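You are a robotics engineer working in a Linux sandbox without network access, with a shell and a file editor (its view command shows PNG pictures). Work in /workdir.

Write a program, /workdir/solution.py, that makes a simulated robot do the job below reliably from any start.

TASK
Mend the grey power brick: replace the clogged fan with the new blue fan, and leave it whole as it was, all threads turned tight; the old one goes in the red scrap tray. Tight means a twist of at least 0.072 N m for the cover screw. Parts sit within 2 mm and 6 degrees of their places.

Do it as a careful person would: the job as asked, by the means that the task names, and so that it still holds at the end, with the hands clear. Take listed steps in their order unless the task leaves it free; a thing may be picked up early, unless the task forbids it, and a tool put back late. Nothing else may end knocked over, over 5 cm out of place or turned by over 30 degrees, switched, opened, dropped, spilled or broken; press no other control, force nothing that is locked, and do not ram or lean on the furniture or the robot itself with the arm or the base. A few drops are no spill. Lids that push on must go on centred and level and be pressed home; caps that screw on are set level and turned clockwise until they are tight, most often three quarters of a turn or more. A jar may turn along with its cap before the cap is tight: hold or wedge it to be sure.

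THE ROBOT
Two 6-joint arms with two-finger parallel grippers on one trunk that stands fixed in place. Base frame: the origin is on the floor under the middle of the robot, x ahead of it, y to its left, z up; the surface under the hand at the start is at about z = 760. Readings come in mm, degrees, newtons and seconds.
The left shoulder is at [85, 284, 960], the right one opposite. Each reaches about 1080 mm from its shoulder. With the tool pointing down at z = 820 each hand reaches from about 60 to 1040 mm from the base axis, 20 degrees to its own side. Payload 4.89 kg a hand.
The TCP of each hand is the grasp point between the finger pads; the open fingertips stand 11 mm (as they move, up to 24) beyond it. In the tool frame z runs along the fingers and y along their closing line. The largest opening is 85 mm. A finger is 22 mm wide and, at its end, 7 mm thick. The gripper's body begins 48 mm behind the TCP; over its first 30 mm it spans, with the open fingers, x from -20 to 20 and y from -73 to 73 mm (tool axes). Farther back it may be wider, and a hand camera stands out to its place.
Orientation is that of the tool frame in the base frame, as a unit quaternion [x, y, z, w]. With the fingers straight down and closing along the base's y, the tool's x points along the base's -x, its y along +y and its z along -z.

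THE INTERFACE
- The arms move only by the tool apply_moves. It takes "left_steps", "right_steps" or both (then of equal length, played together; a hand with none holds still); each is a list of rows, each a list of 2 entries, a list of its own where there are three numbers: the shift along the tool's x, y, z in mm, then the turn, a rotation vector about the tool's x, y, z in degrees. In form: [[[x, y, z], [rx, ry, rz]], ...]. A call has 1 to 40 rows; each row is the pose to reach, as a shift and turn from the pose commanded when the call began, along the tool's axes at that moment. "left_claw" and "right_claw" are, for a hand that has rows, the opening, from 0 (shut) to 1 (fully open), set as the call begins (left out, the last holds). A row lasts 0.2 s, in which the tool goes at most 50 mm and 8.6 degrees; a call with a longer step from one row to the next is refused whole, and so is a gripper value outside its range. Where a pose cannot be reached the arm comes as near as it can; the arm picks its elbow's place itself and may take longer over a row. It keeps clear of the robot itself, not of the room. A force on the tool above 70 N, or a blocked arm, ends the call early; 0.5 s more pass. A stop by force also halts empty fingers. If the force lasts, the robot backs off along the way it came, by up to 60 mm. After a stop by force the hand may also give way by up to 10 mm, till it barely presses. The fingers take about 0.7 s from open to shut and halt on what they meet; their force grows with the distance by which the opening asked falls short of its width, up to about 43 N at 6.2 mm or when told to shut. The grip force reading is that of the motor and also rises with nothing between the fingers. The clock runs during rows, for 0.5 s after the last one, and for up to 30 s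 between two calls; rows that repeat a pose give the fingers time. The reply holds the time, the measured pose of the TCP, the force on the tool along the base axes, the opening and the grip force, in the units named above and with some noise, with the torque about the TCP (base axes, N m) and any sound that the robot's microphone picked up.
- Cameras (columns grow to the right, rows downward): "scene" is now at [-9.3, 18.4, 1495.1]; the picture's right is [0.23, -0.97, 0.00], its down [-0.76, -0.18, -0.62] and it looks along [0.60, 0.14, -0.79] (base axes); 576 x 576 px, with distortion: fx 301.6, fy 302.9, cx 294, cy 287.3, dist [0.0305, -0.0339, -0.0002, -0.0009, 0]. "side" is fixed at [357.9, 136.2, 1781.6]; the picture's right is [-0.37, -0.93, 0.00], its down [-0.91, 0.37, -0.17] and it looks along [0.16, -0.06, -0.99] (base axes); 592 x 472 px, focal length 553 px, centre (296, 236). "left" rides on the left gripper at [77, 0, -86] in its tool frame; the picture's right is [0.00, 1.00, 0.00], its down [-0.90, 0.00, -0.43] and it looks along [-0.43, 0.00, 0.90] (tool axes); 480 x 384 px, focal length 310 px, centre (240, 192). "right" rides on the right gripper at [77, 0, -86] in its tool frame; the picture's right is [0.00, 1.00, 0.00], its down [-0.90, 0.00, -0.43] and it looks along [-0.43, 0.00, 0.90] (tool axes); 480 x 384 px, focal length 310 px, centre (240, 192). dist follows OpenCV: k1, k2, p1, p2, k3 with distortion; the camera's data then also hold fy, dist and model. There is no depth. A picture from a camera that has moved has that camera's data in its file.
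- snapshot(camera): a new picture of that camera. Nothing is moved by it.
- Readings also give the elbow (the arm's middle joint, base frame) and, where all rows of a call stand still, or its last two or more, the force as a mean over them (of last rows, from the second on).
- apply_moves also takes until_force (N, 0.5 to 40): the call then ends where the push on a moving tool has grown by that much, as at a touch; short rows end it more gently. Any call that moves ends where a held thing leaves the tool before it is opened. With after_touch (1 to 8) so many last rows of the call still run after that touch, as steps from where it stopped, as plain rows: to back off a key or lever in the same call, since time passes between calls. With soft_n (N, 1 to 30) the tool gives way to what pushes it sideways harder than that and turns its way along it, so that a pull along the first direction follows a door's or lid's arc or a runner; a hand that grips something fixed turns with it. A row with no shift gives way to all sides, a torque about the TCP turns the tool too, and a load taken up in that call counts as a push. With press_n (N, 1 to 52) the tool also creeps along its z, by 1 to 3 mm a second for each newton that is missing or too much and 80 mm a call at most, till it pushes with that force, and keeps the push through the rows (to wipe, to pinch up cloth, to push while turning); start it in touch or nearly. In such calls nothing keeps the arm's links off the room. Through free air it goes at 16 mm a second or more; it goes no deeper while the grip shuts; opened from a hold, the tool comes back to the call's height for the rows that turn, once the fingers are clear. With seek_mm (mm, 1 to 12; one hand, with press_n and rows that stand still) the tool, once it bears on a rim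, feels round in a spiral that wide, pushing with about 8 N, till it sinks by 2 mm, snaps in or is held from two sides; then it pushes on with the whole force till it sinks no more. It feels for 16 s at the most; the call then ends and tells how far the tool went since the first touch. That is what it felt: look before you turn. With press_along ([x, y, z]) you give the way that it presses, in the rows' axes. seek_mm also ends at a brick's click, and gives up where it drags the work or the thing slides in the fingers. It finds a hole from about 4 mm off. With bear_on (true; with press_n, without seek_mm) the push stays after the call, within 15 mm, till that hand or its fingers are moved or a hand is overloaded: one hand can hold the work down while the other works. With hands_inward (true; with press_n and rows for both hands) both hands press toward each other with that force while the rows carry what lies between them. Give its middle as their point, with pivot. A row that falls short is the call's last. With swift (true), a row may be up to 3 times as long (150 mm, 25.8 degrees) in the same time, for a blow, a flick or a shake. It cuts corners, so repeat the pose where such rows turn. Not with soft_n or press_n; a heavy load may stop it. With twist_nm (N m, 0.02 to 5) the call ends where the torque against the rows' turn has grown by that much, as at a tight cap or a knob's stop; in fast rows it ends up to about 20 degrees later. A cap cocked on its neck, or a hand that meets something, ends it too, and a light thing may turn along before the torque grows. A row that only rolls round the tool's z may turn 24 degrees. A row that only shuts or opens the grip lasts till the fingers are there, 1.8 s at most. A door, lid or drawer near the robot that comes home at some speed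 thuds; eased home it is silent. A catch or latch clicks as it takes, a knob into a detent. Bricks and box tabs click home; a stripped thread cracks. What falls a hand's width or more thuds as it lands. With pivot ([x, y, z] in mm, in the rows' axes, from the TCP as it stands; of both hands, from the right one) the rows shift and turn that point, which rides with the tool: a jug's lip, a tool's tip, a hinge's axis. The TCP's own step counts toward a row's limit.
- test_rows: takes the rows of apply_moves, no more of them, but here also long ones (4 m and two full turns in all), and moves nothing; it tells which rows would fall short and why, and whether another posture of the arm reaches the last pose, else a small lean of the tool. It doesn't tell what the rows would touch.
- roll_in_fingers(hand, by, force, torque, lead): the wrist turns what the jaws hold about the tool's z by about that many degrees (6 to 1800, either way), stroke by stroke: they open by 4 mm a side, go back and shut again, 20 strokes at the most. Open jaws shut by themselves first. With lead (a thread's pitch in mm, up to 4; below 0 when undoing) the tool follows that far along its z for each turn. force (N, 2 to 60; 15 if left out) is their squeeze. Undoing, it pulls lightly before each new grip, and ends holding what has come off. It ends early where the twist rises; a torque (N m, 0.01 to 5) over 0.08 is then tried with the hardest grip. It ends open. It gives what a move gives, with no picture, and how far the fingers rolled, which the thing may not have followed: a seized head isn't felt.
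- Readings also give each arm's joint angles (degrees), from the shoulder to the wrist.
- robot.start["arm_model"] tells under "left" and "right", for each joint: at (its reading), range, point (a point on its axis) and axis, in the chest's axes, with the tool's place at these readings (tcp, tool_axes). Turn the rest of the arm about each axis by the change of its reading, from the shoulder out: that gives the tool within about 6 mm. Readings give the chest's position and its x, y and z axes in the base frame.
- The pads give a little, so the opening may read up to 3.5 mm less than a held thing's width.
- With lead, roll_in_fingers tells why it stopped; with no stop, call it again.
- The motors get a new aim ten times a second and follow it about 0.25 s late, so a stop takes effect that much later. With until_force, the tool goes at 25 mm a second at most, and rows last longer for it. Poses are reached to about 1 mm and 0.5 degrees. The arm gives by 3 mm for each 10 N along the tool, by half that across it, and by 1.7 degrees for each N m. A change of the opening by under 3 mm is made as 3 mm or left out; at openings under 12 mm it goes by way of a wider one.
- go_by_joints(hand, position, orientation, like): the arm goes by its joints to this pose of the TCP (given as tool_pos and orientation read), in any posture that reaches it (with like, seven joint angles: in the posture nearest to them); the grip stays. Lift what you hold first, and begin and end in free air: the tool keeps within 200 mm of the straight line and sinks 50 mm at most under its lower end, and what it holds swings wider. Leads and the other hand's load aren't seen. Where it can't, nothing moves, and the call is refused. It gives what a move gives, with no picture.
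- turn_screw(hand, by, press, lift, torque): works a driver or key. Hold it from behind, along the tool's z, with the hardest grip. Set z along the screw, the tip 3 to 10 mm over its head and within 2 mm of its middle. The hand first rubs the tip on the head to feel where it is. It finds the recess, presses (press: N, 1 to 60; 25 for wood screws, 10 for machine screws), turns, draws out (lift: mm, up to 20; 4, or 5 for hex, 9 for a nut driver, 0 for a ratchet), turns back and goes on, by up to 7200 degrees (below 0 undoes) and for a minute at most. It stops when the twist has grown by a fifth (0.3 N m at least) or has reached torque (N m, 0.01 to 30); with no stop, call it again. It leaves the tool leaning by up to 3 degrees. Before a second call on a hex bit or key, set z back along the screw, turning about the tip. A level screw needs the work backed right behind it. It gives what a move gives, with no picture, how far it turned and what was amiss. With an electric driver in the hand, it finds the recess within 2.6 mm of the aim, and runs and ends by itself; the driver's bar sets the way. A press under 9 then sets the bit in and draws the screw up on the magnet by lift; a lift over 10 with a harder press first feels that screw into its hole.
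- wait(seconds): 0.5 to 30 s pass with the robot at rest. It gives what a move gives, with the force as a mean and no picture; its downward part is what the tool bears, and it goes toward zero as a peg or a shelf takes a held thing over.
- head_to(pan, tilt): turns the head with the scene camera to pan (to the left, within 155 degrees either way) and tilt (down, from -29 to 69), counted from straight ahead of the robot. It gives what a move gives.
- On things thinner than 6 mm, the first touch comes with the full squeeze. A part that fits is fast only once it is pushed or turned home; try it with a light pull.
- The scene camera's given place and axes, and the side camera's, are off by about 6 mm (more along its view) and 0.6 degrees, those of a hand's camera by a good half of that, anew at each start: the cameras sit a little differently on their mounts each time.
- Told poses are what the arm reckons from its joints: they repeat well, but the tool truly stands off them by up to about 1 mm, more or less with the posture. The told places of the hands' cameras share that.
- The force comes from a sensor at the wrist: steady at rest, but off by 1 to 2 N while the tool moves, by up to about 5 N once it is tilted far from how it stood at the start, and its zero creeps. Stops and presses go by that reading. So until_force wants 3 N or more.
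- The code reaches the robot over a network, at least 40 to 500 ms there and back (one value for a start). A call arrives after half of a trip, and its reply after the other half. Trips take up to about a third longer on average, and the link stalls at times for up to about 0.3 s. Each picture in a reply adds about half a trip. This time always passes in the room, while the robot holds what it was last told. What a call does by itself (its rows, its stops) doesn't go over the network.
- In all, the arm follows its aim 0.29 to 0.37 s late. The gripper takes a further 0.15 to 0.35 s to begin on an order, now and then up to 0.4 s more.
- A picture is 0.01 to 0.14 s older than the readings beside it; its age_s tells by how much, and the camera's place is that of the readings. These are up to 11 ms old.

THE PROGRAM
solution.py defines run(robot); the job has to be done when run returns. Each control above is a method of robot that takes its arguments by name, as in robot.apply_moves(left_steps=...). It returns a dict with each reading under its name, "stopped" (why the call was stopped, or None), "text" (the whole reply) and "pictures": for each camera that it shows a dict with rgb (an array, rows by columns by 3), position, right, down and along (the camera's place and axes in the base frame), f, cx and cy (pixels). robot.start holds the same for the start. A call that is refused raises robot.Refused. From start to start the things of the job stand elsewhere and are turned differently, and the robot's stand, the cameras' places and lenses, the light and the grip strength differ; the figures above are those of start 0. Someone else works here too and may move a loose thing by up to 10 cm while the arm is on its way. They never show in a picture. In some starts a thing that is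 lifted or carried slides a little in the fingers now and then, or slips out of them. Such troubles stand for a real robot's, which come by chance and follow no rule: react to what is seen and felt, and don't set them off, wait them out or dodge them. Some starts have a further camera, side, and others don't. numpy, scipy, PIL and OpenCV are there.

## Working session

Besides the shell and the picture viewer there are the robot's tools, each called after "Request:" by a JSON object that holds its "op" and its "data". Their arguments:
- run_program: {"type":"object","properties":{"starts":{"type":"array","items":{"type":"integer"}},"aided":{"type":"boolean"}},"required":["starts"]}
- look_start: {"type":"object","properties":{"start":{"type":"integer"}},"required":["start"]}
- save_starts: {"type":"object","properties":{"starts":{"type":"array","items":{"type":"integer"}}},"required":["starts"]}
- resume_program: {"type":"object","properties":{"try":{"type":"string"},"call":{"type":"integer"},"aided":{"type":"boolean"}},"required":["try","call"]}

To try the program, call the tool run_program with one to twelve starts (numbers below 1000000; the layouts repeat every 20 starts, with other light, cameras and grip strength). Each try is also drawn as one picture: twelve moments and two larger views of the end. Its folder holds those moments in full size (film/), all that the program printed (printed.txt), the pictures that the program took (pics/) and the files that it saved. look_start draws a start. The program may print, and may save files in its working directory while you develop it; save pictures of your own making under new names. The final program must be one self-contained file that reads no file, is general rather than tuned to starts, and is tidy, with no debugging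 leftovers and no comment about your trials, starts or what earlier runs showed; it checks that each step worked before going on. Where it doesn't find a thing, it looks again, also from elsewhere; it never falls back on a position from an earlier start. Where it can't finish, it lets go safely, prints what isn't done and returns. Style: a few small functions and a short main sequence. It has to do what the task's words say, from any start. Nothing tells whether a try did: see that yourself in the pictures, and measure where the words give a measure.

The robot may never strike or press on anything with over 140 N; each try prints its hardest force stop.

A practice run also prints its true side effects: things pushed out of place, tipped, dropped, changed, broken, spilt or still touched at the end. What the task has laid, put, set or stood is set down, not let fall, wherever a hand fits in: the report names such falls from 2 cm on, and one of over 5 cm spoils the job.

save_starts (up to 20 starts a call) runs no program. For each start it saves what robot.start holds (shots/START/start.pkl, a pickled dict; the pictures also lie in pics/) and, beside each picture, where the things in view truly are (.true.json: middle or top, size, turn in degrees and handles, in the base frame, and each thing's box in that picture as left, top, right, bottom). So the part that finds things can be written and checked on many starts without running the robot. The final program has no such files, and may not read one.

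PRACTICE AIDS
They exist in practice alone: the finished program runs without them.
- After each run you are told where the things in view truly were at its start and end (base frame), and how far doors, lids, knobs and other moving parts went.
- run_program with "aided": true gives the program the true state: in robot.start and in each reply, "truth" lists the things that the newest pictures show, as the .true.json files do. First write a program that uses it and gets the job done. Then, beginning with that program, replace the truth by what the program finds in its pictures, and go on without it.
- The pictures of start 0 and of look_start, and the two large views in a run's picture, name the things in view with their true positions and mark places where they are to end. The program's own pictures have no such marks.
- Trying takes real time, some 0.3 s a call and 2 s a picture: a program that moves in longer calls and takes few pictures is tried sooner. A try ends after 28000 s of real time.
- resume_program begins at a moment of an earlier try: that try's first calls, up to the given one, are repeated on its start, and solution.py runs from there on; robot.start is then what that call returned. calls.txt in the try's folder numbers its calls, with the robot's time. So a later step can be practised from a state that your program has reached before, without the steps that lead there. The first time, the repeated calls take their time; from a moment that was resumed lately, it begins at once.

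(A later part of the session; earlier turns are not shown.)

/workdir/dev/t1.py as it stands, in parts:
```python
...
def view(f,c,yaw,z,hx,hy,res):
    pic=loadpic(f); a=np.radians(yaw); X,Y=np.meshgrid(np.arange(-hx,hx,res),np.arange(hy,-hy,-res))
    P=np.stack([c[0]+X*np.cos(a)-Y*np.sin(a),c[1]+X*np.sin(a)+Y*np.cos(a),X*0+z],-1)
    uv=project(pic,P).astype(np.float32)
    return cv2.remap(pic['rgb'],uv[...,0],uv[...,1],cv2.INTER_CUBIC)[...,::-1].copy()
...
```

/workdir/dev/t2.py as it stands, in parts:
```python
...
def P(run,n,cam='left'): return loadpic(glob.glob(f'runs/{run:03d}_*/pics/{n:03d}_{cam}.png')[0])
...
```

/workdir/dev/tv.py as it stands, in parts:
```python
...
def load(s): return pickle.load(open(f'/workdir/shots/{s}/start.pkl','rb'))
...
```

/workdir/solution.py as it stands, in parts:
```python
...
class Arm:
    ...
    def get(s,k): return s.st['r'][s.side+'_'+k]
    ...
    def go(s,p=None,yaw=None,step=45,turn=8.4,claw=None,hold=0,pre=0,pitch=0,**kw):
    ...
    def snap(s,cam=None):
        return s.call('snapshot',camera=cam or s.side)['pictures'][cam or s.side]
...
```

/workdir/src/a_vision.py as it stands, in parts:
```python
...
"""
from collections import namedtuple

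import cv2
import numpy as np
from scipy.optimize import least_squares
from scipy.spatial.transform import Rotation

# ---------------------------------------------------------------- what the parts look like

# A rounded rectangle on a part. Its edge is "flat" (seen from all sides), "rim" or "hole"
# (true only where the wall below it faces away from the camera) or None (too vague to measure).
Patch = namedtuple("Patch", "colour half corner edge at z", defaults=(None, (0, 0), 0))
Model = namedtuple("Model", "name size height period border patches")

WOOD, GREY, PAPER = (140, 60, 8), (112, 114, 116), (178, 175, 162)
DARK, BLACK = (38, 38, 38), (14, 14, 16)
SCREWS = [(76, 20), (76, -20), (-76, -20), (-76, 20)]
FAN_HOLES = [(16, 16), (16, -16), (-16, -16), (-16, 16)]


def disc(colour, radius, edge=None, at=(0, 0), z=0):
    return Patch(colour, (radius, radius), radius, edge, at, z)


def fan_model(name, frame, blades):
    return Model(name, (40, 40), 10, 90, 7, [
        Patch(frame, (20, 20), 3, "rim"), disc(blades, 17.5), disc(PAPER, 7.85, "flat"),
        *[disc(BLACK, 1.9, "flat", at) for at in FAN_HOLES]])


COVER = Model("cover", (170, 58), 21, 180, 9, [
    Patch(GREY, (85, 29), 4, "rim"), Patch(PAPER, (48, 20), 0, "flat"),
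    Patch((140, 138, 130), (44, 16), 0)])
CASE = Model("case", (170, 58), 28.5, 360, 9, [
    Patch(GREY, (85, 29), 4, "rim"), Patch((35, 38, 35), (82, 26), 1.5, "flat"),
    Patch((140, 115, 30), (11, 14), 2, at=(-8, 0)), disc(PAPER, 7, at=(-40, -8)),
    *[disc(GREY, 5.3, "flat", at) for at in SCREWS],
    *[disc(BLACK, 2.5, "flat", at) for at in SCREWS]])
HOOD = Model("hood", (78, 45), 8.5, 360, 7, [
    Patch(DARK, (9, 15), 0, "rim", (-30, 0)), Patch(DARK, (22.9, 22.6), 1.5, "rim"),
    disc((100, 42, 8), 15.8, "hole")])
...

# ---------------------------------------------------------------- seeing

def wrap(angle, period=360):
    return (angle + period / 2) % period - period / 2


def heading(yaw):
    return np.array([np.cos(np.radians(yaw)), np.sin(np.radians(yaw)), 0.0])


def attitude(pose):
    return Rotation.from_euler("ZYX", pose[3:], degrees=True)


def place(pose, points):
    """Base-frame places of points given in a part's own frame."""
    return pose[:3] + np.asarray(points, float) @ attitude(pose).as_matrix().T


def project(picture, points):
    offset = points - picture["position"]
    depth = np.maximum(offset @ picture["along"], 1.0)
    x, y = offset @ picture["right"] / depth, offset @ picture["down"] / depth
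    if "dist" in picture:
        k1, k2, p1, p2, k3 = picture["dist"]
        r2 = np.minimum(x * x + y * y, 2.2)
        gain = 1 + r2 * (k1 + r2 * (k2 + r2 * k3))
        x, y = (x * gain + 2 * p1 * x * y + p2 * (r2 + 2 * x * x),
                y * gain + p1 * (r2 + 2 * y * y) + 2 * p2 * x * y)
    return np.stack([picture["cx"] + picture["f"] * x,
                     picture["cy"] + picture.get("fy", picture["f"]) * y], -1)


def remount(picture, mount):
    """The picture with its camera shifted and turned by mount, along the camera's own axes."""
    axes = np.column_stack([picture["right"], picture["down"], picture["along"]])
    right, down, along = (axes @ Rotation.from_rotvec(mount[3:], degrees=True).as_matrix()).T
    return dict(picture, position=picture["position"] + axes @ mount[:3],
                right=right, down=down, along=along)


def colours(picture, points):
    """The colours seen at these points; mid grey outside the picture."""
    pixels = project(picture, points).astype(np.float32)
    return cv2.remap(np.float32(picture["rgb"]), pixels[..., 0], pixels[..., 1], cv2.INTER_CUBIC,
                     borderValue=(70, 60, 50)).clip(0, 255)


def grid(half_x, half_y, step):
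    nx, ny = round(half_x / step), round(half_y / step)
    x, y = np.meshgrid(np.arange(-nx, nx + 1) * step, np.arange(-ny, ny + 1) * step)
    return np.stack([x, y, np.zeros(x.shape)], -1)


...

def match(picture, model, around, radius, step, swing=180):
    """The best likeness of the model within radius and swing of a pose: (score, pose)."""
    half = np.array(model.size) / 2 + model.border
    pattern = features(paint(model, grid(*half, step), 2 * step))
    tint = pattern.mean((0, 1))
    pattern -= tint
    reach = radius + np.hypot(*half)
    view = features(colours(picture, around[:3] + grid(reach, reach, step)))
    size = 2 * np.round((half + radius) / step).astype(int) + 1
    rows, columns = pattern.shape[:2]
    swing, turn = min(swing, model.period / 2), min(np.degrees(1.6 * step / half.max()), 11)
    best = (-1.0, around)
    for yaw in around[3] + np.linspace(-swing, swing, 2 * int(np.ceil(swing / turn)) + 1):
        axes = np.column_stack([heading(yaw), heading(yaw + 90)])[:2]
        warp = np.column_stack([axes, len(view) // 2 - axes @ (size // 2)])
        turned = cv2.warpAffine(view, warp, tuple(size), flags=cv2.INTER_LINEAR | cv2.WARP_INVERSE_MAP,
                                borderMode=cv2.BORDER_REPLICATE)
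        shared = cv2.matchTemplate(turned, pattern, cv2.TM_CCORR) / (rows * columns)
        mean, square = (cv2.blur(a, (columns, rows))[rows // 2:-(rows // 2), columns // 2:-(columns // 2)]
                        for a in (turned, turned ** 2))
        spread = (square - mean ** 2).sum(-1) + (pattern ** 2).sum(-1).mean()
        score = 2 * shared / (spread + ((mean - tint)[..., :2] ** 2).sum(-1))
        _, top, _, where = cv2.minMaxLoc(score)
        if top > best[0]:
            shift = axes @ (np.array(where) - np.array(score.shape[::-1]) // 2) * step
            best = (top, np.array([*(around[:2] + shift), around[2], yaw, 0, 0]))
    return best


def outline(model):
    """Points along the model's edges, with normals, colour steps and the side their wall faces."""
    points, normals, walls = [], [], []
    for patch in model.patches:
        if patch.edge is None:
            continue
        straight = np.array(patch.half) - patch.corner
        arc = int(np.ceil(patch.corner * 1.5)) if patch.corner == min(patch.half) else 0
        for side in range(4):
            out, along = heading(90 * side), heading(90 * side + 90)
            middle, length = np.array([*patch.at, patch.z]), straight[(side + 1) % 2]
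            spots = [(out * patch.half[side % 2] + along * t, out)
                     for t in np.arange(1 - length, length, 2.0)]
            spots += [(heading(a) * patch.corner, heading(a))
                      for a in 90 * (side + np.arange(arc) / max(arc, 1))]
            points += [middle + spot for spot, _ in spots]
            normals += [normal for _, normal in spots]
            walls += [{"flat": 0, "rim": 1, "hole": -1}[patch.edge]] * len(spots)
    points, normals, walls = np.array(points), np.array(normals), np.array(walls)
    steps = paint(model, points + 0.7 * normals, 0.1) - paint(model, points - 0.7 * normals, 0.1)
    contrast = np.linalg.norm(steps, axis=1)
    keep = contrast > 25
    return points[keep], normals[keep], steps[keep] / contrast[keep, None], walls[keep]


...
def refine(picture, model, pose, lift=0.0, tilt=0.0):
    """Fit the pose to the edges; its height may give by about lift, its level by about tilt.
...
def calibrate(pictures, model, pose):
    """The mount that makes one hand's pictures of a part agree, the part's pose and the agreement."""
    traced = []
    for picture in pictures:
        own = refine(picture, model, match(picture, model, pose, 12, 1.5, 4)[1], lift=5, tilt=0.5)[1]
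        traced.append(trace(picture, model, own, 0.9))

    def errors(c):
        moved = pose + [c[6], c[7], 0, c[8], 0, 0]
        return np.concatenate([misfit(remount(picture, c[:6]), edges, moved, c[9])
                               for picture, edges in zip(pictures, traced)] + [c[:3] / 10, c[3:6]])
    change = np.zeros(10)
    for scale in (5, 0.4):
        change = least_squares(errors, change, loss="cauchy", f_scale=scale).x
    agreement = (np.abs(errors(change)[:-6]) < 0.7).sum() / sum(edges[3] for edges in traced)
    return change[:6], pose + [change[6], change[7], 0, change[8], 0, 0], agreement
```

```bash
cd /workdir; python - <<'E'
s=open('src/a_vision.py').read()
a=s.index('from collections'); b=s.index('# ---------------------------------------------------------------- seeing')
s=s[:a]+'''from collections import namedtuple
from contextlib import suppress
from itertools import product

import cv2
import numpy as np
from scipy.optimize import least_squares
from scipy.spatial.transform import Rotation

# ---------------------------------------------------------------- the parts

# A rounded rectangle on a part's top. Its edge is "flat" (seen from all sides), "rim" or "hole"
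# (true only where the wall below it faces away from the camera) or None (too vague to measure).
Patch = namedtuple("Patch", "colour half corner edge at", defaults=(None, (0, 0)))
# period: the turn after which it looks alike; depth: how far below its top the fingertips grip;
# seat: where its top belongs, from the middle of the brick's foot, with x toward the fan's end;
# text: an inked and a blank patch that tell which way round it lies.
Model = namedtuple("Model", "name size height period patches depth seat text", defaults=(None,) * 3)

WOOD, GREY, PAPER = (140, 60, 8), (112, 114, 116), (178, 175, 162)
DARK, BLACK = (38, 38, 38), (14, 14, 16)
SCREWS = [(76, 20), (-76, -20), (76, -20), (-76, 20)]


def disc(colour, radius, edge=None, at=(0, 0)):
    return Patch(colour, (radius, radius), radius, edge, at)


def fan_model(name, frame, blades):
    holes = [disc(BLACK, 1.9, "flat", at) for at in product((16, -16), repeat=2)]
    patches = [Patch(frame, (20, 20), 3, "rim"), disc(blades, 17.5), disc(PAPER, 7.85, "flat"), *holes]
    text = Patch(BLACK, (4.5, 1), 0, at=(0, 2)), Patch(PAPER, (2.5, 0.5), 0, at=(0, 5.3))
    return Model(name, (40, 40), 10, 90, patches, 8.7, (35.5, 0, 40), text)


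COVER = Model("cover", (170, 58), 21, 180, [
    Patch(GREY, (85, 29), 4, "rim"), Patch(PAPER, (48, 20), 0, "flat"), Patch((140, 138, 130), (44, 16), 0)],
    10, (0, 0, 48), (Patch(BLACK, (16, 4), 0, at=(-27, 13)), Patch(PAPER, (7, 4), 0, at=(0, 13))))
BRICK = COVER._replace(name="power brick", height=48, depth=40)
CASE = Model("open case", (170, 58), 28.5, 360, [
    Patch(GREY, (85, 29), 4, "rim"), Patch((35, 38, 35), (82, 26), 1.5, "flat"),
    Patch((140, 115, 30), (11, 14), 2, at=(-8, 0)), disc(PAPER, 7, at=(-40, -8)),
    *[disc(GREY, 5.3, "flat", at) for at in SCREWS], *[disc(BLACK, 2.5, "flat", at) for at in SCREWS]],
    seat=(0, 0, 28.5))
HOOD = Model("fan hood", (78, 45), 8.5, 360, [
    Patch(DARK, (9, 15), 0, "rim", (-30, 0)), Patch(DARK, (22.9, 22.6), 1.5, "rim"),
    disc((100, 42, 8), 15.8, "hole")], 6.5, (36.4, 0, 43))
OLD_FAN = fan_model("clogged fan", (45, 42, 38), (62, 52, 42))
NEW_FAN = fan_model("new fan", (28, 55, 118), (105, 105, 110))
TRAY = Model("scrap tray", (110, 85), 22, 180, [Patch((120, 26, 26), (55, 42.5), 6, "rim")])


'''+s[b:]
s=s.replace('''def project(picture, points):''','''def local(pose, points):
    """Base-frame points in a part's own frame."""
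    return (points - pose[:3]) @ attitude(pose).as_matrix()


def level(position, yaw):
    return np.array([*position, yaw, 0, 0], float)


def apart(a, b):
    """The distance on the desk's plane."""
    return np.hypot(a[..., 0] - b[..., 0], a[..., 1] - b[..., 1])


def project(picture, points):''')
s=s.replace('''def match(picture, model, around, radius, step, swing=180):
    """The best likeness of the model within radius and swing of a pose: (score, pose)."""
    half = np.array(model.size) / 2 + model.border
''','''def match(picture, model, around, radius, swing=180):
    """The best likeness of the model within radius and swing of a pose: (score, pose)."""
    step = model.size[1] / 30 + np.linalg.norm(around[:3] - picture["position"]) / picture["f"] / 2
    half = np.array(model.size) / 2 + 4 + model.size[1] / 13
''')
s=s.replace("best = (top, np.array([*(around[:2] + shift), around[2], yaw, 0, 0]))","best = (top, level([*(around[:2] + shift), around[2]], yaw))")
s=s.replace("np.array([*patch.at, patch.z])","np.array([*patch.at, 0])")
s=s.replace("match(picture, model, pose, 12, 1.5, 4)","match(picture, model, pose, 12, 4)")
s+='''

def read_way_round(picture, model, pose):
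    """The pose turned so that the part's print reads along its x."""
    def ink(turned):
        inked, blank = (colours(picture, place(turned, grid(*patch.half, 0.5) + [*patch.at, 0])).mean()
                        for patch in model.text)
        return inked / blank
    return min((level(pose[:3], pose[3] + turn) for turn in range(0, 360, model.period)), key=ink)


def likenesses(picture, model, around):
    """The two places in a wide picture that look most like the model, as far as they do."""
    picture = dict(picture, rgb=picture["rgb"].copy())
    for _ in range(2):
        score, pose = match(picture, model, around, 750)
        if score < 0.48:
            return
        yield pose
        cover = project(picture, place(pose, grid(*np.array(model.size) * 0.6, 4))).reshape(-1, 2)
        cv2.fillConvexPoly(picture["rgb"], cv2.convexHull(np.int32(cover)), WOOD)


class DeskMap:
    """Where the desk is bare, from the hand's pictures; each spot is taken from the steepest view."""
    STEP = 4

    def __init__(self, pictures, middle):
        self.points = middle + grid(440, 440, self.STEP)
        self.bare = np.zeros(self.points.shape[:2], bool)
        nearest = np.full(self.bare.shape, np.inf)
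        for picture in pictures:
            smooth = dict(picture, rgb=cv2.GaussianBlur(picture["rgb"], (0, 0), 1.5))
            red, green, blue = np.moveaxis(colours(smooth, self.points), -1, 0)
            wood = (red - blue > 0.55 * (red + blue + 10)) & (abs(green - blue - 0.4 * (red - blue)) < 0.24 * (red - blue))
            column, row = np.moveaxis(project(picture, self.points) - [picture["cx"], picture["cy"]], -1, 0)
            clear_of_fingers = (abs(column) < 235) & (abs(row) < 188) & ((row < 40) | (abs(column) < 80))
            distance = np.where(clear_of_fingers, apart(self.points, picture["position"]), np.inf)
            self.bare, nearest = np.where(distance < nearest, wood, self.bare), np.minimum(distance, nearest)

    def mark(self, model, pose, bare):
        """Note that a part has left this pose, or has come to lie there."""
        within = abs(local(pose, self.points)[..., :2]) < np.array(model.size) / 2 + (10 if bare else 0)
        self.bare[within.all(-1)] = bare

    def room(self, points):
        """How far these points are from anything on the desk and from its edge."""
        distance = cv2.distanceTransform(np.uint8(self.bare), cv2.DIST_L2, 5) * self.STEP
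        cells = np.float32(np.atleast_2d(points)[..., :2] - self.points[0, 0, :2]) / self.STEP
        return cv2.remap(distance, cells[..., 0], cells[..., 1], cv2.INTER_LINEAR)

    def room_round(self, model, yaw):
        """The room that would be left round a part, for each spot of the map."""
        length, width = model.size
        spine = np.linspace(-0.5, 0.5, 5) * (length - width)
        return np.min([self.room(self.points + t * heading(yaw)) for t in spine], 0) - width / 2

    def best(self, merit):
        return self.points.reshape(-1, 3)[merit.argmax()]
'''
open('src/a_vision.py','w').write(s)
E
cat > src/b_hand.py <<'E'


# ---------------------------------------------------------------- moving

UP = np.array([0.0, 0.0, 1.0])
DESK, HIGH = 760, 1050      # roughly the desk's height, and a height that clears what stands on it


class Trouble(Exception):
    """A step could not be done."""


class Slipped(Exception):
    """A part has left the fingers; the argument is where it was last."""


def pointing(yaw, pitch=0):
    """Fingers down, the hand's camera looking toward yaw; a negative pitch leans the tips that way."""
    return Rotation.from_euler("ZY", [yaw, 180 + pitch], degrees=True)


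def finger_length(opening):
    """How far the fingertips stand beyond the TCP."""
    return np.sqrt(57.15 ** 2 - (opening / 2 - 5.5) ** 2) - 32.9


class Hand:
    """One arm with its gripper and camera."""

    def __init__(self, robot, side):
        self.robot, self.side, self.sign = robot, side, 1 if side == "left" else -1
        self.base = np.add(robot.start["chest position"], robot.start["arm_model"][side]["point"][0])
        self.reply, self.heard = robot.start, ""
        self.aim, self.pitch = self.position, 0
        self.mount, self.other = np.zeros(6), None
        self.load, self.hold = None, None       # the model of the part held, and its pose in the hand

    def read(self, name):
        return self.reply[f"{self.side}_{name}"]

    @property
    def position(self):
        return np.array(self.read("tool_pos"), float)

    @property
    def force(self):
        return self.read("contact_force")[2]

    @property
    def yaw(self):
        """The heading, counted on through the wrist's whole range."""
        joints = self.read("joint angles")
        across = Rotation.from_quat(self.read("orientation")).apply([0, 1, 0])
        rough = self.sign * (joints[6] - joints[0])
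        return rough + wrap(np.degrees(np.arctan2(-across[0], across[1])) - rough)

    def picture(self):
        return remount(self.robot.snapshot(camera=self.side)["pictures"][self.side], self.mount)

    def ahead(self, position):
        """The heading with the wrist in the middle of its range."""
        x, y = position[:2] - self.base[:2]
        return np.degrees(np.arctan2(y, x) + self.sign * np.arcsin(134 / np.hypot(x, y)))

    def nearest(self, yaw, position, period=360):
        """Of the headings that equal yaw, the easiest for the wrist."""
        return self.ahead(position) + wrap(yaw - self.ahead(position), period)

    def strain(self, yaw, position):
        """How far this heading turns the wrist; it goes to 175."""
        return abs(wrap(yaw - self.ahead(position)))

    def spare(self, position, yaw=0, pitch=0):
        """How much farther from the shoulder, or nearer to it, the tool could go."""
        wrist = position - 242 * pointing(yaw, pitch).apply(UP)
        limit = np.hypot(np.sqrt(817 ** 2 - (wrist[..., 2] - self.base[2]) ** 2) + 100, 134)
        return np.minimum(limit - apart(wrist, self.base), apart(wrist, self.base) - 260)

    def within_reach(self, position):
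        """The position, drawn toward the shoulder as far as need be."""
        out = (position - self.base) * [1, 1, 0] / apart(position, self.base)
        return position + out * min(self.spare(position) - 10, 0) * np.sign(apart(position, self.base) - 500)

    def send(self, rows, goal, opening=None, **options):
        """Play rows that end at goal, after setting the opening; tells whether they were stopped."""
        if opening is not None:
            rows, options[f"{self.side}_claw"] = [np.zeros((2, 3)), *rows], opening / 85
        options[f"{self.side}_steps"] = np.array(rows, float).tolist()
        last = self.load and self.load_pose()
        self.reply = self.robot.apply_moves(**options)
        self.heard += str(self.reply.get("heard", ""))
        stopped = self.reply["stopped"] is not None
        trust = 1 if stopped else min(0.3 + np.linalg.norm(goal - self.aim) / 300, 1)
        self.aim = goal + trust * (self.position - goal)
        if self.load and self.read("opening") < self.load.size[1] - 8:
            self.load = None
            raise Slipped(level(self.position, last[3]))
        return stopped

    def move(self, goal, yaw=None, pitch=None, opening=None, pace=(100, 24), **options):
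        """Go straight to a pose, by so many mm and degrees a row; tells whether it was stopped."""
        first, start = self.yaw, Rotation.from_quat(self.read("orientation"))
        turn = 0 if yaw is None else yaw - first
        self.pitch = self.pitch if pitch is None else pitch
        shift = start.inv().apply(goal - self.aim)
        lean = (pointing(first, self.pitch).inv() * start).as_rotvec(degrees=True)
        need = np.array([np.linalg.norm(shift), abs(turn) + np.linalg.norm(lean)])
        count = int(np.clip(np.ceil((need / pace).max()), 1, 38))
        rows = []
        for share in np.arange(1, count + 1) / count:
            target = pointing(first + share * turn, self.pitch) * Rotation.from_rotvec((1 - share) * lean, degrees=True)
            rows.append((share * shift, (start.inv() * target).as_rotvec(degrees=True)))
        if (need / count > (48, 8.4)).any():
            rows, options["swift"] = rows + rows[-1:], True
        return self.send(rows, goal, opening, **options)

    def open(self, opening):
        self.send([], self.aim, opening)

    def roll(self, by, sink, pace, **options):
        """Shut the fingers and turn them clockwise; tells whether they were stopped."""
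        count = int(np.ceil(abs(by) / pace))
        rows = [np.array([sink * UP, by * UP]) * row / count for row in range(1, count + 1)]
        return self.send(rows, self.aim - sink * UP, 0, **options)

    def fly(self, goal, yaw, pitch=0, opening=None):
        """Go to a pose in free air, high over the desk if the hand is empty and the way is long."""
        if self.load is None and apart(goal, self.aim) > 200:
            if self.aim[2] < HIGH - 20:
                self.move(self.within_reach(np.array([*self.aim[:2], HIGH])))
            self.move(self.within_reach(np.array([*goal[:2], max(goal[2], HIGH)])), yaw, pitch)
        for _ in range(3):
            if self.move(goal, yaw, pitch, opening, (40, 12) if self.load else (100, 24)):
                break
            if np.linalg.norm(self.position - goal) < 4 and abs(self.yaw - yaw) < 3:
                return
        raise Trouble(f"the {self.side} arm is blocked")

    def give_way(self, target):
        """Draw the empty hand back to its own side of a place."""
        x, y = target[:2] - self.base[:2]
        aside = self.base + 340 * heading(np.degrees(np.arctan2(y, x)) + 75 * self.sign) + 140 * UP
        if self.load is None and apart(aside, self.aim) > 170:
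            self.fly(aside, self.ahead(aside))

    def travel(self, goal, yaw, pitch=0, opening=None):
        self.other.give_way(goal)
        self.fly(goal, yaw, pitch, opening)

    def feel_down(self, z):
        """Sink till the tool touches, at the latest a little below z; tells how far above z it is."""
        if not self.move(np.array([*self.aim[:2], z + 4]), pace=(5, 8), until_force=8):
            self.move(np.array([*self.aim[:2], z - 4]), pace=(1, 8), until_force=4)
        return self.position[2] - z

    def grip(self, model, pose, yaw, spot=None, pitch=0):
        """Take a part across its width; tells whether the fingers have it."""
        width = model.size[1]
        spot = pose[:3] + (finger_length(width) - model.depth) * UP if spot is None else spot
        self.travel(spot - 55 * pointing(yaw, pitch).apply(UP), yaw, pitch, width + 14)
        if not self.move(spot, yaw, pace=(5, 8), until_force=8):
            self.open(0)
            if -4.5 < self.read("opening") - width < 2:
                self.note_load(model, pose)
                return True
        self.release(width + 14)
        return False

    def release(self, opening, back=55):
        """Open the fingers and draw them back."""
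        self.load = None
        self.move(self.aim - back * pointing(self.yaw, self.pitch).apply(UP), opening=opening, pace=(25, 8))

    def note_load(self, model, pose):
        self.load = model
        self.hold = level(local(level(self.position, self.yaw), pose[:3]), pose[3] - self.yaw)

    def load_pose(self):
        return level(place(level(self.position, self.yaw), self.hold[:3]), self.yaw + self.hold[3])

    def raise_load(self, top, pace=10):
        """Lift the load till its top is at this height."""
        self.move(np.array([*self.aim[:2], top - self.hold[2]]), pace=(pace, 8))

    def set_load(self, goal):
        """Carry the load over a pose and sink it till it touches; tells how far above the pose it is."""
        yaw = self.ahead(goal) + np.clip(wrap(goal[3] - self.hold[3] - self.ahead(goal)), -170, 170)
        spot = place(level(goal[:3], yaw), -self.hold[:3])
        self.travel(np.array([*spot[:2], self.aim[2]]), yaw, self.pitch)
        self.move(np.array([*spot[:2], self.aim[2]]), yaw)
        return self.feel_down(spot[2])
E
cat > src/c_job.py <<'E'


# ---------------------------------------------------------------- finding

class Job:
    """The hands and what is known of the workplace."""

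    def __init__(self, robot):
        self.robot = robot
        self.hands = left, right = Hand(robot, "left"), Hand(robot, "right")
        left.other, right.other = right, left
        self.worker = None          # the hand that does the fine work
        self.desk, self.map = DESK, None
        self.brick = self.home = None       # the pose of the brick's foot, now and at first
        self.loose = {}             # the poses of the parts that lie on the desk, by name

    def seat(self, model):
        return level(place(self.brick, model.seat), self.brick[3])

    def on_desk(self, model, pose):
        return level([*pose[:2], self.desk + model.height], pose[3])

    def hand_for(self, pose):
        """The worker if it reaches the place well, else the hand that is nearer."""
        spare = {hand: hand.spare(pose[:3] + 70 * UP) for hand in self.hands}
        return self.worker if spare.get(self.worker, 0) > 20 else max(spare, key=spare.get)


def look(hand, pose, height):
    """A picture from the long side of a part, with the TCP at that height."""
    yaw = hand.nearest(pose[3] + 90, pose, 180)
    ahead = -20 if height == HIGH else 42
    hand.travel(hand.within_reach(np.array([*pose[:2], height]) + ahead * heading(yaw)), yaw,
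                opening=None if hand.load or hand.read("opening") > 80 else 85)
    return hand.picture()


def locate(hand, model, guess, unsure=False):
    """The exact pose of a part that lies within a hand's length of the guess, or None."""
    height = hand.aim[2] if hand.load else guess[2] + 65
    for _ in range(3):
        if unsure:
            score, guess = match(look(hand, guess, HIGH), model, guess, 135)
            if score < 0.42:
                return None
        picture = look(hand, guess, height)
        score, pose = match(picture, model, guess, 30, 180 if hand.load is None else 20)
        agreement, pose = refine(picture, model, pose, lift=3)
        pose = level([*pose[:2], guess[2]], pose[3])
        unsure = score < 0.25 or score + agreement < 0.85
        if not unsure:
            if apart(pose, guess) < 15 and abs(wrap(pose[3] - guess[3], model.period)) < 20:
                return pose
            guess = pose
    return None


def views(job):
    """Wide pictures of the desk, from ever new places."""
    start = job.robot.start
    yield start["pictures"]["scene"]
    pan, tilt = start["head pan, tilt"]
    for share, turn in ((0.35, 0), (0, 30), (-0.3, -30)):
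        job.robot.head_to(pan=pan + turn, tilt=tilt)
        for hand in job.hands:
            own, other = (np.array([*start[f"{h.side}_tool_pos"][:2], HIGH]) for h in (hand, hand.other))
            spot = own + share * (other - own)
            spot = hand.within_reach(spot + 100 * heading(hand.ahead(spot)))
            hand.travel(spot, hand.ahead(spot), opening=85)
            yield hand.picture()
            yield job.robot.snapshot(camera="scene")["pictures"]["scene"]


def search(job, model):
    """The hand that has found the part somewhere on the desk, and its pose."""
    for picture in views(job):
        for guess in likenesses(picture, model, job.on_desk(model, level([500, 0, 0], 0))):
            hand = job.hand_for(guess)
            pose = locate(hand, model, guess, unsure=True) if hand.spare(guess[:3]) > -80 else None
            if pose is not None:
                return hand, pose
    raise Trouble(f"the {model.name} is not to be seen")


def find(job, model, hand=None):
    """The hand that looks at a loose part, and its pose; it is looked for first where it was last."""
    pose = guess = job.loose.get(model.name)
    if guess is not None:
        hand = hand if hand and hand.spare(guess[:3] + 70 * UP) > 20 else job.hand_for(guess)
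        pose = locate(hand, model, guess)
    if pose is None:
        hand, pose = search(job, model)
    job.loose[model.name] = pose
    job.map.mark(model, pose, bare=False)
    return hand, pose


def look_at_brick(job, model, hand=None):
    """Measure anew where the brick stands, by its cover or by its open case."""
    hand = hand or job.worker
    pose = locate(hand, model, job.seat(model))
    if pose is None and hand.load is None:
        pose = search(job, model)[1]
    if pose is None:
        raise Trouble(f"the {model.name} is not to be seen")
    job.brick = level([*pose[:2], job.desk], job.brick[3] + wrap(pose[3] - job.brick[3], model.period))


def survey(job):
    """Find the brick, choose the hand that faces away from its fan's end and map the desk round it."""
    hand, top = search(job, BRICK)
    top = read_way_round(hand.picture(), BRICK, top)
    job.brick = level([*top[:2], job.desk], top[3])
    job.worker = job.hands[int(heading(top[3])[1] > 0)]
    hand, pictures = job.hand_for(top), []
    yaw = hand.ahead(top)
    for offset in ((0, 0), (90, 160), (-130, 160), (-130, -160), (90, -160)):
        spot = hand.within_reach(place(level([*top[:2], HIGH], yaw), (*offset, 0)))
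        hand.travel(spot, hand.ahead(spot))
        pictures.append(hand.picture())
    job.map = DeskMap(pictures, job.brick[:3])


def get_bearings(job):
    """Feel the brick's height, and find from several views how the worker's camera sits."""
    hand = job.worker
    for _ in range(3):
        look_at_brick(job, BRICK)
        top = job.seat(BRICK)
        hand.travel(top[:3] + 45 * UP, hand.yaw, opening=0)
        job.desk += hand.feel_down(top[2] + finger_length(0) - 2) - 2
        job.brick[2], top[2] = job.desk, job.desk + BRICK.height
        hand.release(85, 30)
        pictures, first = [], hand.nearest(top[3], top, 90) - 90
        first -= 90 * (first > hand.ahead(top) - 90)
        for turn, offset in ((0, (25, 0, 85)), (90, (25, 0, 85)), (180, (25, 0, 85)), (270, (25, 0, 85)),
                             (180, (45, 55, 110)), (180, (-15, -55, 110)), (180, (25, 0, 160))):
            yaw = hand.ahead(top) + np.clip(first + turn - hand.ahead(top), -160, 160)
            hand.travel(hand.within_reach(place(level(top[:3], yaw), offset)), yaw)
            pictures.append(hand.picture())
        change, _, agreement = calibrate(pictures, BRICK, top)
        if agreement > 0.5:
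            hand.mount = hand.mount + change
            return
    raise Trouble("the views of the brick do not agree")


# ---------------------------------------------------------------- carrying

CARRY = 48                  # loads are carried just high enough to clear the open brick
END_GRIP, END_LEAN = (79, 0, 26), -30       # where the second hand holds the case, and its lean


def free_spot(job, model, hands):
    """A roomy pose on the desk, near the brick but off the holding hand's way, that the hands reach."""
    points = job.map.points
    along, across, _ = np.moveaxis(local(job.brick, points), -1, 0)
    merit = -apart(points, job.brick)
    merit[(along > 0) & (along < 130 + model.size[0] / 2) & (abs(across) < 70 + model.size[0] / 2)] -= 1000
    for hand in hands:
        merit[hand.spare(points + 90 * UP) < 35] -= 3000
    merits = {turn: merit + 12 * np.minimum(job.map.room_round(model, job.brick[3] + turn), 42) - abs(turn) / 2
              for turn in (0, 30, -30, 60, -60, 90)}
    turn = max(merits, key=lambda t: merits[t].max())
    spot = job.map.best(merits[turn])
    if job.map.room(spot).min() < model.size[1] / 2 + 10:
        raise Trouble(f"there is no room for the {model.name}")
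    return job.on_desk(model, level(spot, job.brick[3] + turn))


def lift(job, hand):
    hand.raise_load(job.desk + CARRY + hand.load.height)


def put_aside(job, hand, next_hand=None):
    """Set the load down on bare desk."""
    model = hand.load
    for tries_left in (2, 1, 0):
        spot = free_spot(job, model, (hand, next_hand or hand))
        job.map.mark(model, spot, bare=False)
        if hand.set_load(spot) < 8 or not tries_left:
            break
        lift(job, hand)
    job.loose[model.name] = job.on_desk(model, hand.load_pose())
    hand.release(model.size[1] + 14)
    return True


def pick_up(job, model, hand, goal):
    """Lift a part off the desk, if possible so that this hand can bring it to the goal as it lies."""
    taker, pose = find(job, model, hand)
    if model is NEW_FAN:
        pose = read_way_round(taker.picture(), model, pose)
    elif model is COVER:
        pose = read_way_round(taker.picture(), model, pose)
    job.map.mark(model, pose, bare=True)

    def merit(turn):
        fingers = place(level(pose[:3], pose[3] + turn), [(0, side * (model.size[1] / 2 + 9), 0) for side in (1, -1)])
        strain = max(taker.strain(pose[3] + turn, pose), taker.strain(goal[3] + turn, goal))
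        return taker.strain(pose[3] + turn, pose) < 170, min(job.map.room(fingers).min(), 11), turn % 180 == 0, -strain
    turn = max(range(0, 360, min(model.period, 180)), key=merit)
    if not taker.grip(model, pose, taker.nearest(pose[3] + turn, pose)):
        return None
    lift(job, taker)
    return taker


def take_out(job, model):
    """Lift a part out of the brick; the other hand holds the case while the hood is pulled off its clips."""
    hand, holder = job.worker, job.worker.other
    look_at_brick(job, BRICK if model is COVER else CASE)
    seat = job.seat(model)
    if model is not HOOD:
        gripped = hand.grip(model, seat, hand.nearest(seat[3], seat, 180))
    else:
        end = place(job.brick, END_GRIP)
        gripped = (holder.grip(CASE, job.seat(CASE), holder.nearest(seat[3] + 180, end), end, END_LEAN)
                   and hand.grip(model, seat, hand.nearest(seat[3], seat), place(job.brick, (26, 0, 60)), -15))
    try:
        if gripped:
            empty = hand.force
            hand.raise_load(job.desk + CARRY + model.height + 6 * (model is HOOD), pace=2)
            if empty - hand.force > 3.5:
                hand.feel_down(seat[2] - hand.hold[2])
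                hand.release(model.size[1] + 14)
    finally:
        if holder.load:
            holder.release(72, 120)
    return hand if hand.load else None


def transfer(job, model, hand, goal, put):
    """Bring a part from wherever it is to put, by way of the desk where one grip does not do."""
    for _ in range(7):
        try:
            taker = pick_up(job, model, hand, goal) if model.name in job.loose else take_out(job, model)
            if taker is not None:
                job.loose.pop(model.name, None)
                if taker is hand and put(job, hand):
                    return
                if taker.load:
                    put_aside(job, taker, hand)
        except Slipped as slip:
            note_fall(job, model, slip.args[0])
    raise Trouble(f"the {model.name} could not be put in place")


def note_fall(job, model, last):
    """See whether a part that slipped lies on the desk or has dropped back into the brick."""
    hand = min(job.hands, key=lambda h: apart(h.aim, last))
    hand.release(85, 40)
    pose = locate(hand, model, job.on_desk(model, last))
    job.loose.pop(model.name, None)
    if pose is None and apart(last, job.seat(model)) > 30:
        pose = job.on_desk(model, last)
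    if pose is not None and apart(pose, job.seat(model)) > 30:
        job.loose[model.name] = pose


def put_in_tray(job, hand):
    tray = locate(hand, TRAY, job.loose[TRAY.name])
    if tray is None:
        del job.loose[TRAY.name]
        return False
    goal = level([*tray[:2], job.desk + 4 + hand.load.height], hand.nearest(tray[3] + 90, tray, 180) + hand.hold[3])
    if hand.set_load(goal) > 10:
        lift(job, hand)
        return False
    hand.release(hand.load.size[1] + 14)
    return True


def measure_load(hand):
    """See how the load sits in the fingers; tells whether it still sits level and at its depth."""
    model, expected, picture = hand.load, hand.load_pose(), hand.picture()
    agreement, pose = max((refine(picture, model, first, lift=3, tilt=3)
                           for first in (expected, match(picture, model, expected, 10, 8)[1])), key=lambda r: r[0])
    hand.note_load(model, pose)
    return agreement > 0.35 and abs(pose[4:]).max() < 2.5 and abs(pose[2] - expected[2]) < 2


def put_on_seat(job, hand):
    """Set the load on its seat in the brick; it must sink all the way."""
    model = hand.load
    if abs(wrap(hand.hold[3], 180)) > 20 or hand.strain(job.brick[3] - hand.hold[3], job.seat(model)) > 168:
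        return False
    for nudge in ((0, 0), (0.6, 0.6), (0.6, -0.6), (-0.6, -0.6), (-0.6, 0.6)):
        look_at_brick(job, CASE)
        if not measure_load(hand):
            return False
        seat = job.seat(model)
        if hand.set_load(level(place(seat, (*nudge, 0)), seat[3])) < 2.3:
            hand.release(model.size[1] + 14)
            return press_hood(job) if model is HOOD else sits_right(job, model)
        lift(job, hand)
    return False


def sits_right(job, model):
    seat = job.seat(model)
    agreement, pose = refine(look(job.worker, seat, seat[2] + 65), model, seat, lift=3)
    return agreement > 0.35 and apart(pose, seat) < 1.8 and abs(pose[3] - seat[3]) < 4


def press_hood(job):
    """Press the hood with the fingertips till its clips snap."""
    hand, seat = job.worker, job.seat(HOOD)
    hand.move(seat[:3] + 36 * UP, opening=30)
    hand.heard = ""
    hand.feel_down(seat[2] + finger_length(30))
    for force in (22, 32, 42, 52):
        hand.send([np.zeros((2, 3))] * 8, hand.aim, press_n=force)
        if "snap" in hand.heard:
            break
    hand.aim = hand.position
    hand.release(30, 50)
    return "snap" in hand.heard


def shift_brick(job, goal):
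    """Move the whole brick, just off the desk."""
    for _ in range(5):
        hand = job.hand_for(job.brick)
        look_at_brick(job, BRICK, hand)
        if apart(job.brick, goal) < 7 and abs(wrap(job.brick[3] - goal[3])) < 4:
            job.map.mark(BRICK, job.brick, bare=False)
            return
        top = job.seat(BRICK)
        with suppress(Slipped):
            if hand.grip(BRICK, top, hand.nearest(top[3], top, 180)):
                hand.raise_load(top[2] + 7)
                hand.set_load(job.on_desk(BRICK, goal))
                job.brick = level([*hand.load_pose()[:2], job.desk], goal[3])
        hand.release(76, 65)
    raise Trouble("the brick could not be moved")


# ---------------------------------------------------------------- screws

def go_to_screw(job, corner, way):
    """Set the open fingertips round a screw's head, just above the cover; gives the TCP's place."""
    hand = job.worker
    for _ in range(3):
        look_at_brick(job, BRICK)
        spot = place(job.seat(BRICK), (*corner, finger_length(9) + 0.4 + 0.6 * (way > 0)))
        hand.travel(spot + 14 * UP, hand.ahead(spot) + 165 * way, opening=15)
        if not hand.move(spot, pace=(2, 8), until_force=5) or hand.position[2] < spot[2] + 1:
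            return spot
        hand.release(15, 20)
    raise Trouble("the fingers do not get round a screw")


def stroke(hand, spot, by, pace=24, **options):
    """Grip the screw's head anew and turn it, following its thread; tells whether the twist stopped it."""
    hand.move(spot, hand.ahead(spot) + 165 * np.sign(by), opening=15)
    stopped = hand.roll(by, 0.6 * by / 330, pace, **options)
    if not 4 < hand.read("opening") < 12:
        raise Trouble("the fingers have lost a screw")
    return stopped


def comes_up(hand):
    """Tell by a light pull whether the screw in the fingers is out of its thread."""
    spot = hand.aim
    hand.move(spot + 2.5 * UP)
    pulling = hand.force
    hand.move(spot)
    hand.open(15)
    return hand.force - pulling < 1.4


def undo_screw(job, corner):
    hand, spot = job.worker, go_to_screw(job, corner, -1)
    for strokes in range(1, 15):
        stroke(hand, spot, -330)
        if strokes >= 5 and comes_up(hand):
            return hand.release(15, 25)
    raise Trouble("a screw does not come undone")


def tighten_screw(job, corner):
    """Run a screw down, slowly near its seat, and turn it till it stands a good twist."""
    hand, spot = job.worker, go_to_screw(job, corner, 1)
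    if not any(stroke(hand, spot, 330, 24 if strokes < 4 else 9, twist_nm=0.055) for strokes in range(10)):
        raise Trouble("a screw does not take")
    for twist in (0.11, 0.11, 0.1, 0.09, 0.085, 0.08, 0.08, 0.08):
        if stroke(hand, spot - 0.5 * UP, 38, 1, twist_nm=twist):
            return hand.release(15, 25)
    raise Trouble("a screw does not get tight")


# ---------------------------------------------------------------- the job

def make_room(job):
    """Move the brick, as little as will do, to where both hands can work on it."""
    def spare(feet):
        def at(point):
            return feet + place(level([0, 0, 0], job.brick[3]), point)
        reaches = [job.worker.spare(at((*corner, 72))) for corner in SCREWS]
        return np.min(reaches + [job.worker.other.spare(at(END_GRIP), job.brick[3] + 180, END_LEAN)], 0)
    if spare(job.brick[:3]) < 12:
        job.home = job.brick.copy()
        job.map.mark(BRICK, job.brick, bare=True)
        merit = (10 * np.minimum(spare(job.map.points), 18) - apart(job.map.points, job.brick)
                 + 4 * np.minimum(job.map.room_round(BRICK, job.brick[3]), 22))
        shift_brick(job, level(job.map.best(merit), job.brick[3]))


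def undo_screws(job):
    for corner in SCREWS:
        undo_screw(job, corner)


def open_up(job):
    for model in (COVER, HOOD):
        transfer(job, model, job.worker, job.seat(model), put_aside)


def scrap_old_fan(job):
    hand, tray = find(job, TRAY)
    transfer(job, OLD_FAN, hand, tray, put_in_tray)


def fit_new_fan(job):
    job.loose[NEW_FAN.name] = None
    transfer(job, NEW_FAN, job.worker, job.seat(NEW_FAN), put_on_seat)


def close_up(job):
    for model in (HOOD, COVER):
        transfer(job, model, job.worker, job.seat(model), put_on_seat)


def tighten_screws(job):
    for corner in SCREWS:
        tighten_screw(job, corner)


def put_brick_back(job):
    if job.home is not None:
        shift_brick(job, job.home)


def clear_hands(job):
    """Set down whatever is held, let go and rise."""
    for hand in job.hands:
        with suppress(Slipped, job.robot.Refused):
            if hand.load:
                hand.feel_down(job.desk + hand.load.height - hand.hold[2])
            if hand.aim[2] < HIGH - 20:
                hand.release(min(hand.read("opening") + 14, 85), 40)
                hand.move(hand.within_reach(np.array([*hand.aim[:2], HIGH])))


STEPS = [survey, make_room, get_bearings, undo_screws, open_up, scrap_old_fan, fit_new_fan, close_up,
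         tighten_screws, put_brick_back]


def run(robot):
    job, to_do = Job(robot), list(STEPS)
    try:
        while to_do:
            to_do[0](job)
            del to_do[0]
    except (Trouble, Slipped, robot.Refused) as trouble:
        print(f"Stopped because {trouble}. Not done:", ", ".join(s.__name__.replace("_", " ") for s in to_do))
    clear_hands(job)
E
cat > src/z_dev.py <<'E'


# ---- DEV ----
import time as _time, pickle as _pickle, traceback as _tb
np.set_printoptions(precision=2, suppress=True, linewidth=200)
_S = {'t': 0, 'n': 0, 'truth': {}, 'T0': _time.time()}
def _log(*a):
    with open('log.txt', 'a') as f: print(f"{_S['t']:6.1f} #{_S['n']:<4d}", *a, file=f)
class _Robot:
    def __init__(s, r): s.r, s.start, s.Refused = r, r.start, r.Refused
    def __getattr__(s, name):
        def call(**kw):
            r = getattr(s.r, name)(**kw); _S['n'] += 1
            _S['t'] = r.get('time_s', _S['t'])
            if r.get('truth'): _S['truth'] = r['truth']
            if name == 'apply_moves':
                d = 'left' if 'left_steps' in kw else 'right'
                _log('    mv', d[0], len(kw[d + '_steps']), {k: round(v, 3) for k, v in kw.items() if 'steps' not in k} or '', r[d + '_tool_pos'], 'j7', r[d + '_joint angles'][6], 'F', r[d + '_contact_force'], 'Tz', r[d + '_torque'][2], 'op', r[d + '_opening'], 'gf', r[d + '_grasp_force'], r.get('heard', ''), (r['stopped'] or '')[:110])
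            return r
        return call
def _f(v):
    if isinstance(v, Model): return v.name
    if isinstance(v, Hand): return v.side
    if isinstance(v, (Job, dict)) or callable(v): return ''
    if isinstance(v, (tuple, list)): return '(' + ' '.join(filter(None, map(_f, v))) + ')'
    if isinstance(v, float): return f'{v:.2f}'
    return str(v)
def _wrap(fn, pre=''):
    def w(*a, **k):
        try: r = fn(*a, **k)
        except Exception as e:
            _log(pre + fn.__name__, _f(a), 'RAISED', repr(e)); raise
        _log(pre + fn.__name__, _f(a), k or '', '->', _f(r)); return r
    w.__name__ = fn.__name__
    return w
for _n in ('match', 'refine', 'calibrate', 'read_way_round', 'stroke'): globals()[_n] = _wrap(globals()[_n], '  ')
for _n in ('locate', 'search', 'free_spot', 'pick_up', 'take_out', 'note_fall', 'put_aside', 'put_in_tray', 'measure_load', 'put_on_seat', 'sits_right', 'press_hood', 'shift_brick', 'comes_up', 'undo_screw', 'tighten_screw'):
    if _n in globals(): globals()[_n] = _wrap(globals()[_n])
for _n in ('set_load', 'grip', 'feel_down'): setattr(Hand, _n, _wrap(getattr(Hand, _n)))
def _truth():
    return ' | '.join(f"{t['name'][-9:]} {t['centre']} {t['yaw']} {t['tilt']}" for t in _S['truth'] if 'yaw' in t and 'centre' in t and any(k in t['name'] for k in ('cover', 'brick', 'fan', 'hood', 'duct', 'tray')))
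def _save(job, name):
    d = {k: v for k, v in job.__dict__.items() if k not in ('robot', 'hands', 'worker', 'map')}
    d['_worker'] = job.worker and job.worker.side; d['_mounts'] = [h.mount for h in job.hands]
    d['_map'] = job.map and job.map.__dict__; d['_start'] = {k: v for k, v in job.robot.start.items() if k != 'truth'}
    _pickle.dump(d, open(f'state_{name}.pkl', 'wb'))
    if job.map: cv2.imwrite(f'map_{name}.png', np.uint8(job.map.bare[::-1]) * 255)
def run(robot):
    robot = _Robot(robot); steps = list(STEPS)
    if RESUME:
        d = _pickle.load(open(RESUME[0], 'rb')); now = robot.wait(seconds=0.5); robot.start = d.pop('_start')
    job = Job(robot)
    if RESUME:
        for h, m in zip(job.hands, d.pop('_mounts')): h.mount, h.reply = m, now; h.aim = h.position
        job.worker = job.hands[d.pop('_worker') == 'right']; job.map = DeskMap([], np.zeros(3)); job.map.__dict__ = d.pop('_map'); job.__dict__.update(d)
        steps = steps[[s.__name__ for s in steps].index(RESUME[1]):]
    try:
        for step in steps:
            if step.__name__ == UNTIL: break
            _save(job, step.__name__); _log('=====', step.__name__, f"real {_time.time() - _S['T0']:.0f}", _truth())
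            step(job)
        print('done', _S['t'], f"real {_time.time() - _S['T0']:.0f}")
    except Exception as e:
        print('FAILED in', step.__name__, _S['t'], repr(e)[:200]); _log(_tb.format_exc())
    clear_hands(job); _log('===== end', _truth())
E
cat > dev/build.sh <<'E'
#!/bin/bash
# build.sh final | dev [UNTIL] [RESUME-tuple]
cd /workdir; cat src/a_vision.py src/b_hand.py src/c_job.py > solution.py
if [ "$1" = dev ]; then cat src/z_dev.py >> solution.py; echo "UNTIL='$2'; RESUME=${3:-None}" >> solution.py; fi
python -m pyflakes solution.py 2>/dev/null; python -c "import ast;ast.parse(open('solution.py').read())"; wc -l solution.py
E
chmod +x dev/build.sh; dev/build.sh dev
```

```text
1054 solution.py
```

```bash
cd /workdir; wc -l src/*.py solution.py; tail -3 solution.py; cat > dev/t8.py <<'E'
import sys; sys.path.insert(0,'dev'); sys.path.insert(0,'.')
from t2 import loadpic,P
import pickle,time,glob,json
exec(open('src/a_vision.py').read()+open('src/b_hand.py').read()+open('src/c_job.py').read())
np.set_printoptions(precision=2,suppress=True,linewidth=160)
m=np.load('/tmp/m1.npy')
p=remount(P(20,360),m); s,q=match(p,COVER,level([761,214,808],40),30); a,q=refine(p,COVER,q,lift=3); print(s,a,q,read_way_round(p,COVER,q))
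for n in (263,265,267,269,271,274):
    p=remount(P(16,n),m); s,q=match(p,NEW_FAN,level([681,106,770],100),30); a,q=refine(p,NEW_FAN,q,lift=3); print(round(s,2),round(a,2),q,wrap(read_way_round(p,NEW_FAN,q)[3]))
for s in (0,2,19):
    st=pickle.load(open(f'shots/{s}/start.pkl','rb')); t=time.time()
    for M in (BRICK,NEW_FAN,TRAY): print(s,M.name,[q[[0,1,3]].round() for q in likenesses(st['pictures']['scene'],M,level([500,0,760+M.height],0))],round(time.time()-t,1))
st=pickle.load(open('shots/0/start.pkl','rb'))
class R: start=st
job=Job(R()); job.brick=level([759,216,760],-137); job.worker=job.hands[0]
job.map=DeskMap([st['pictures']['left'],st['pictures']['right']],job.brick[:3]); t=time.time()
print(free_spot(job,COVER,job.hands[:1]),free_spot(job,NEW_FAN,job.hands),time.time()-t)
h=job.hands[0]; print(h.base,h.yaw,h.ahead(job.brick),h.spare(job.brick[:3]),h.within_reach(np.array([1000,100,1050.])),h.within_reach(np.array([250,400,1050.])),finger_length(0),finger_length(40))
E
python dev/t8.py
```

```text
  329 src/a_vision.py
  191 src/b_hand.py
  468 src/c_job.py
   65 src/z_dev.py
 1054 solution.py
 2107 total
        print('FAILED in', step.__name__, _S['t'], repr(e)[:200]); _log(_tb.format_exc())
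    clear_hands(job); _log('===== end', _truth())
UNTIL=''; RESUME=None
0.698668897151947 0.9737827715355806 [760.18 214.14 807.63  43.62   0.     0.  ] [760.18 214.14 807.63 223.62   0.     0.  ]
0.79 0.85 [680.51 105.11 770.55 113.13   0.     0.  ] 23.12740137249682
0.8 0.84 [680.51 105.23 770.16 113.08  -0.     0.  ] 23.079454261024694
0.78 0.84 [680.4  105.55 770.57 113.1   -0.    -0.  ] 23.10008776928396
0.82 0.84 [681.04 105.49 770.47 113.13  -0.    -0.  ] 23.130046633247048
0.8 0.9 [680.24 105.21 770.48 113.04  -0.     0.  ] 23.043423001295082
0.7 0.91 [680.46 105.29 770.05 113.05  -0.     0.  ] 23.04610816847776
0 power brick [array([761., 213.,  45.]), array([ 488., -290.,  -42.])] 5.9
0 new fan [array([675., 104.,  18.]), array([ 768., -335.,   45.])] 7.4
0 scrap tray [array([385., -50.,  39.])] 9.5
2 power brick [array([882.,  94., -90.]), array([815.,  91., -90.])] 5.8
2 new fan [array([779.,  -7.,  18.])] 7.5
2 scrap tray [array([ 791., -164.,   73.])] 10.0
19 power brick [array([597., 141.,   3.]), array([607.,  77.,   3.])] 6.2
19 new fan [array([444., 492.,  -9.])] 7.9
19 scrap tray [array([345., 191., -54.])] 10.1
[ 727.  328.  781. -137.    0.    0.] [ 603.   96.  770. -137.    0.    0.] 0.13181424140930176
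[ 60.  419.9 960.2] 0.0 -5.657359150293727 197.5481600267691 [ 861.96  146.98 1050.  ] [ 328.53  391.77 1050.  ] 23.984729936952327 22.379946635285386
```

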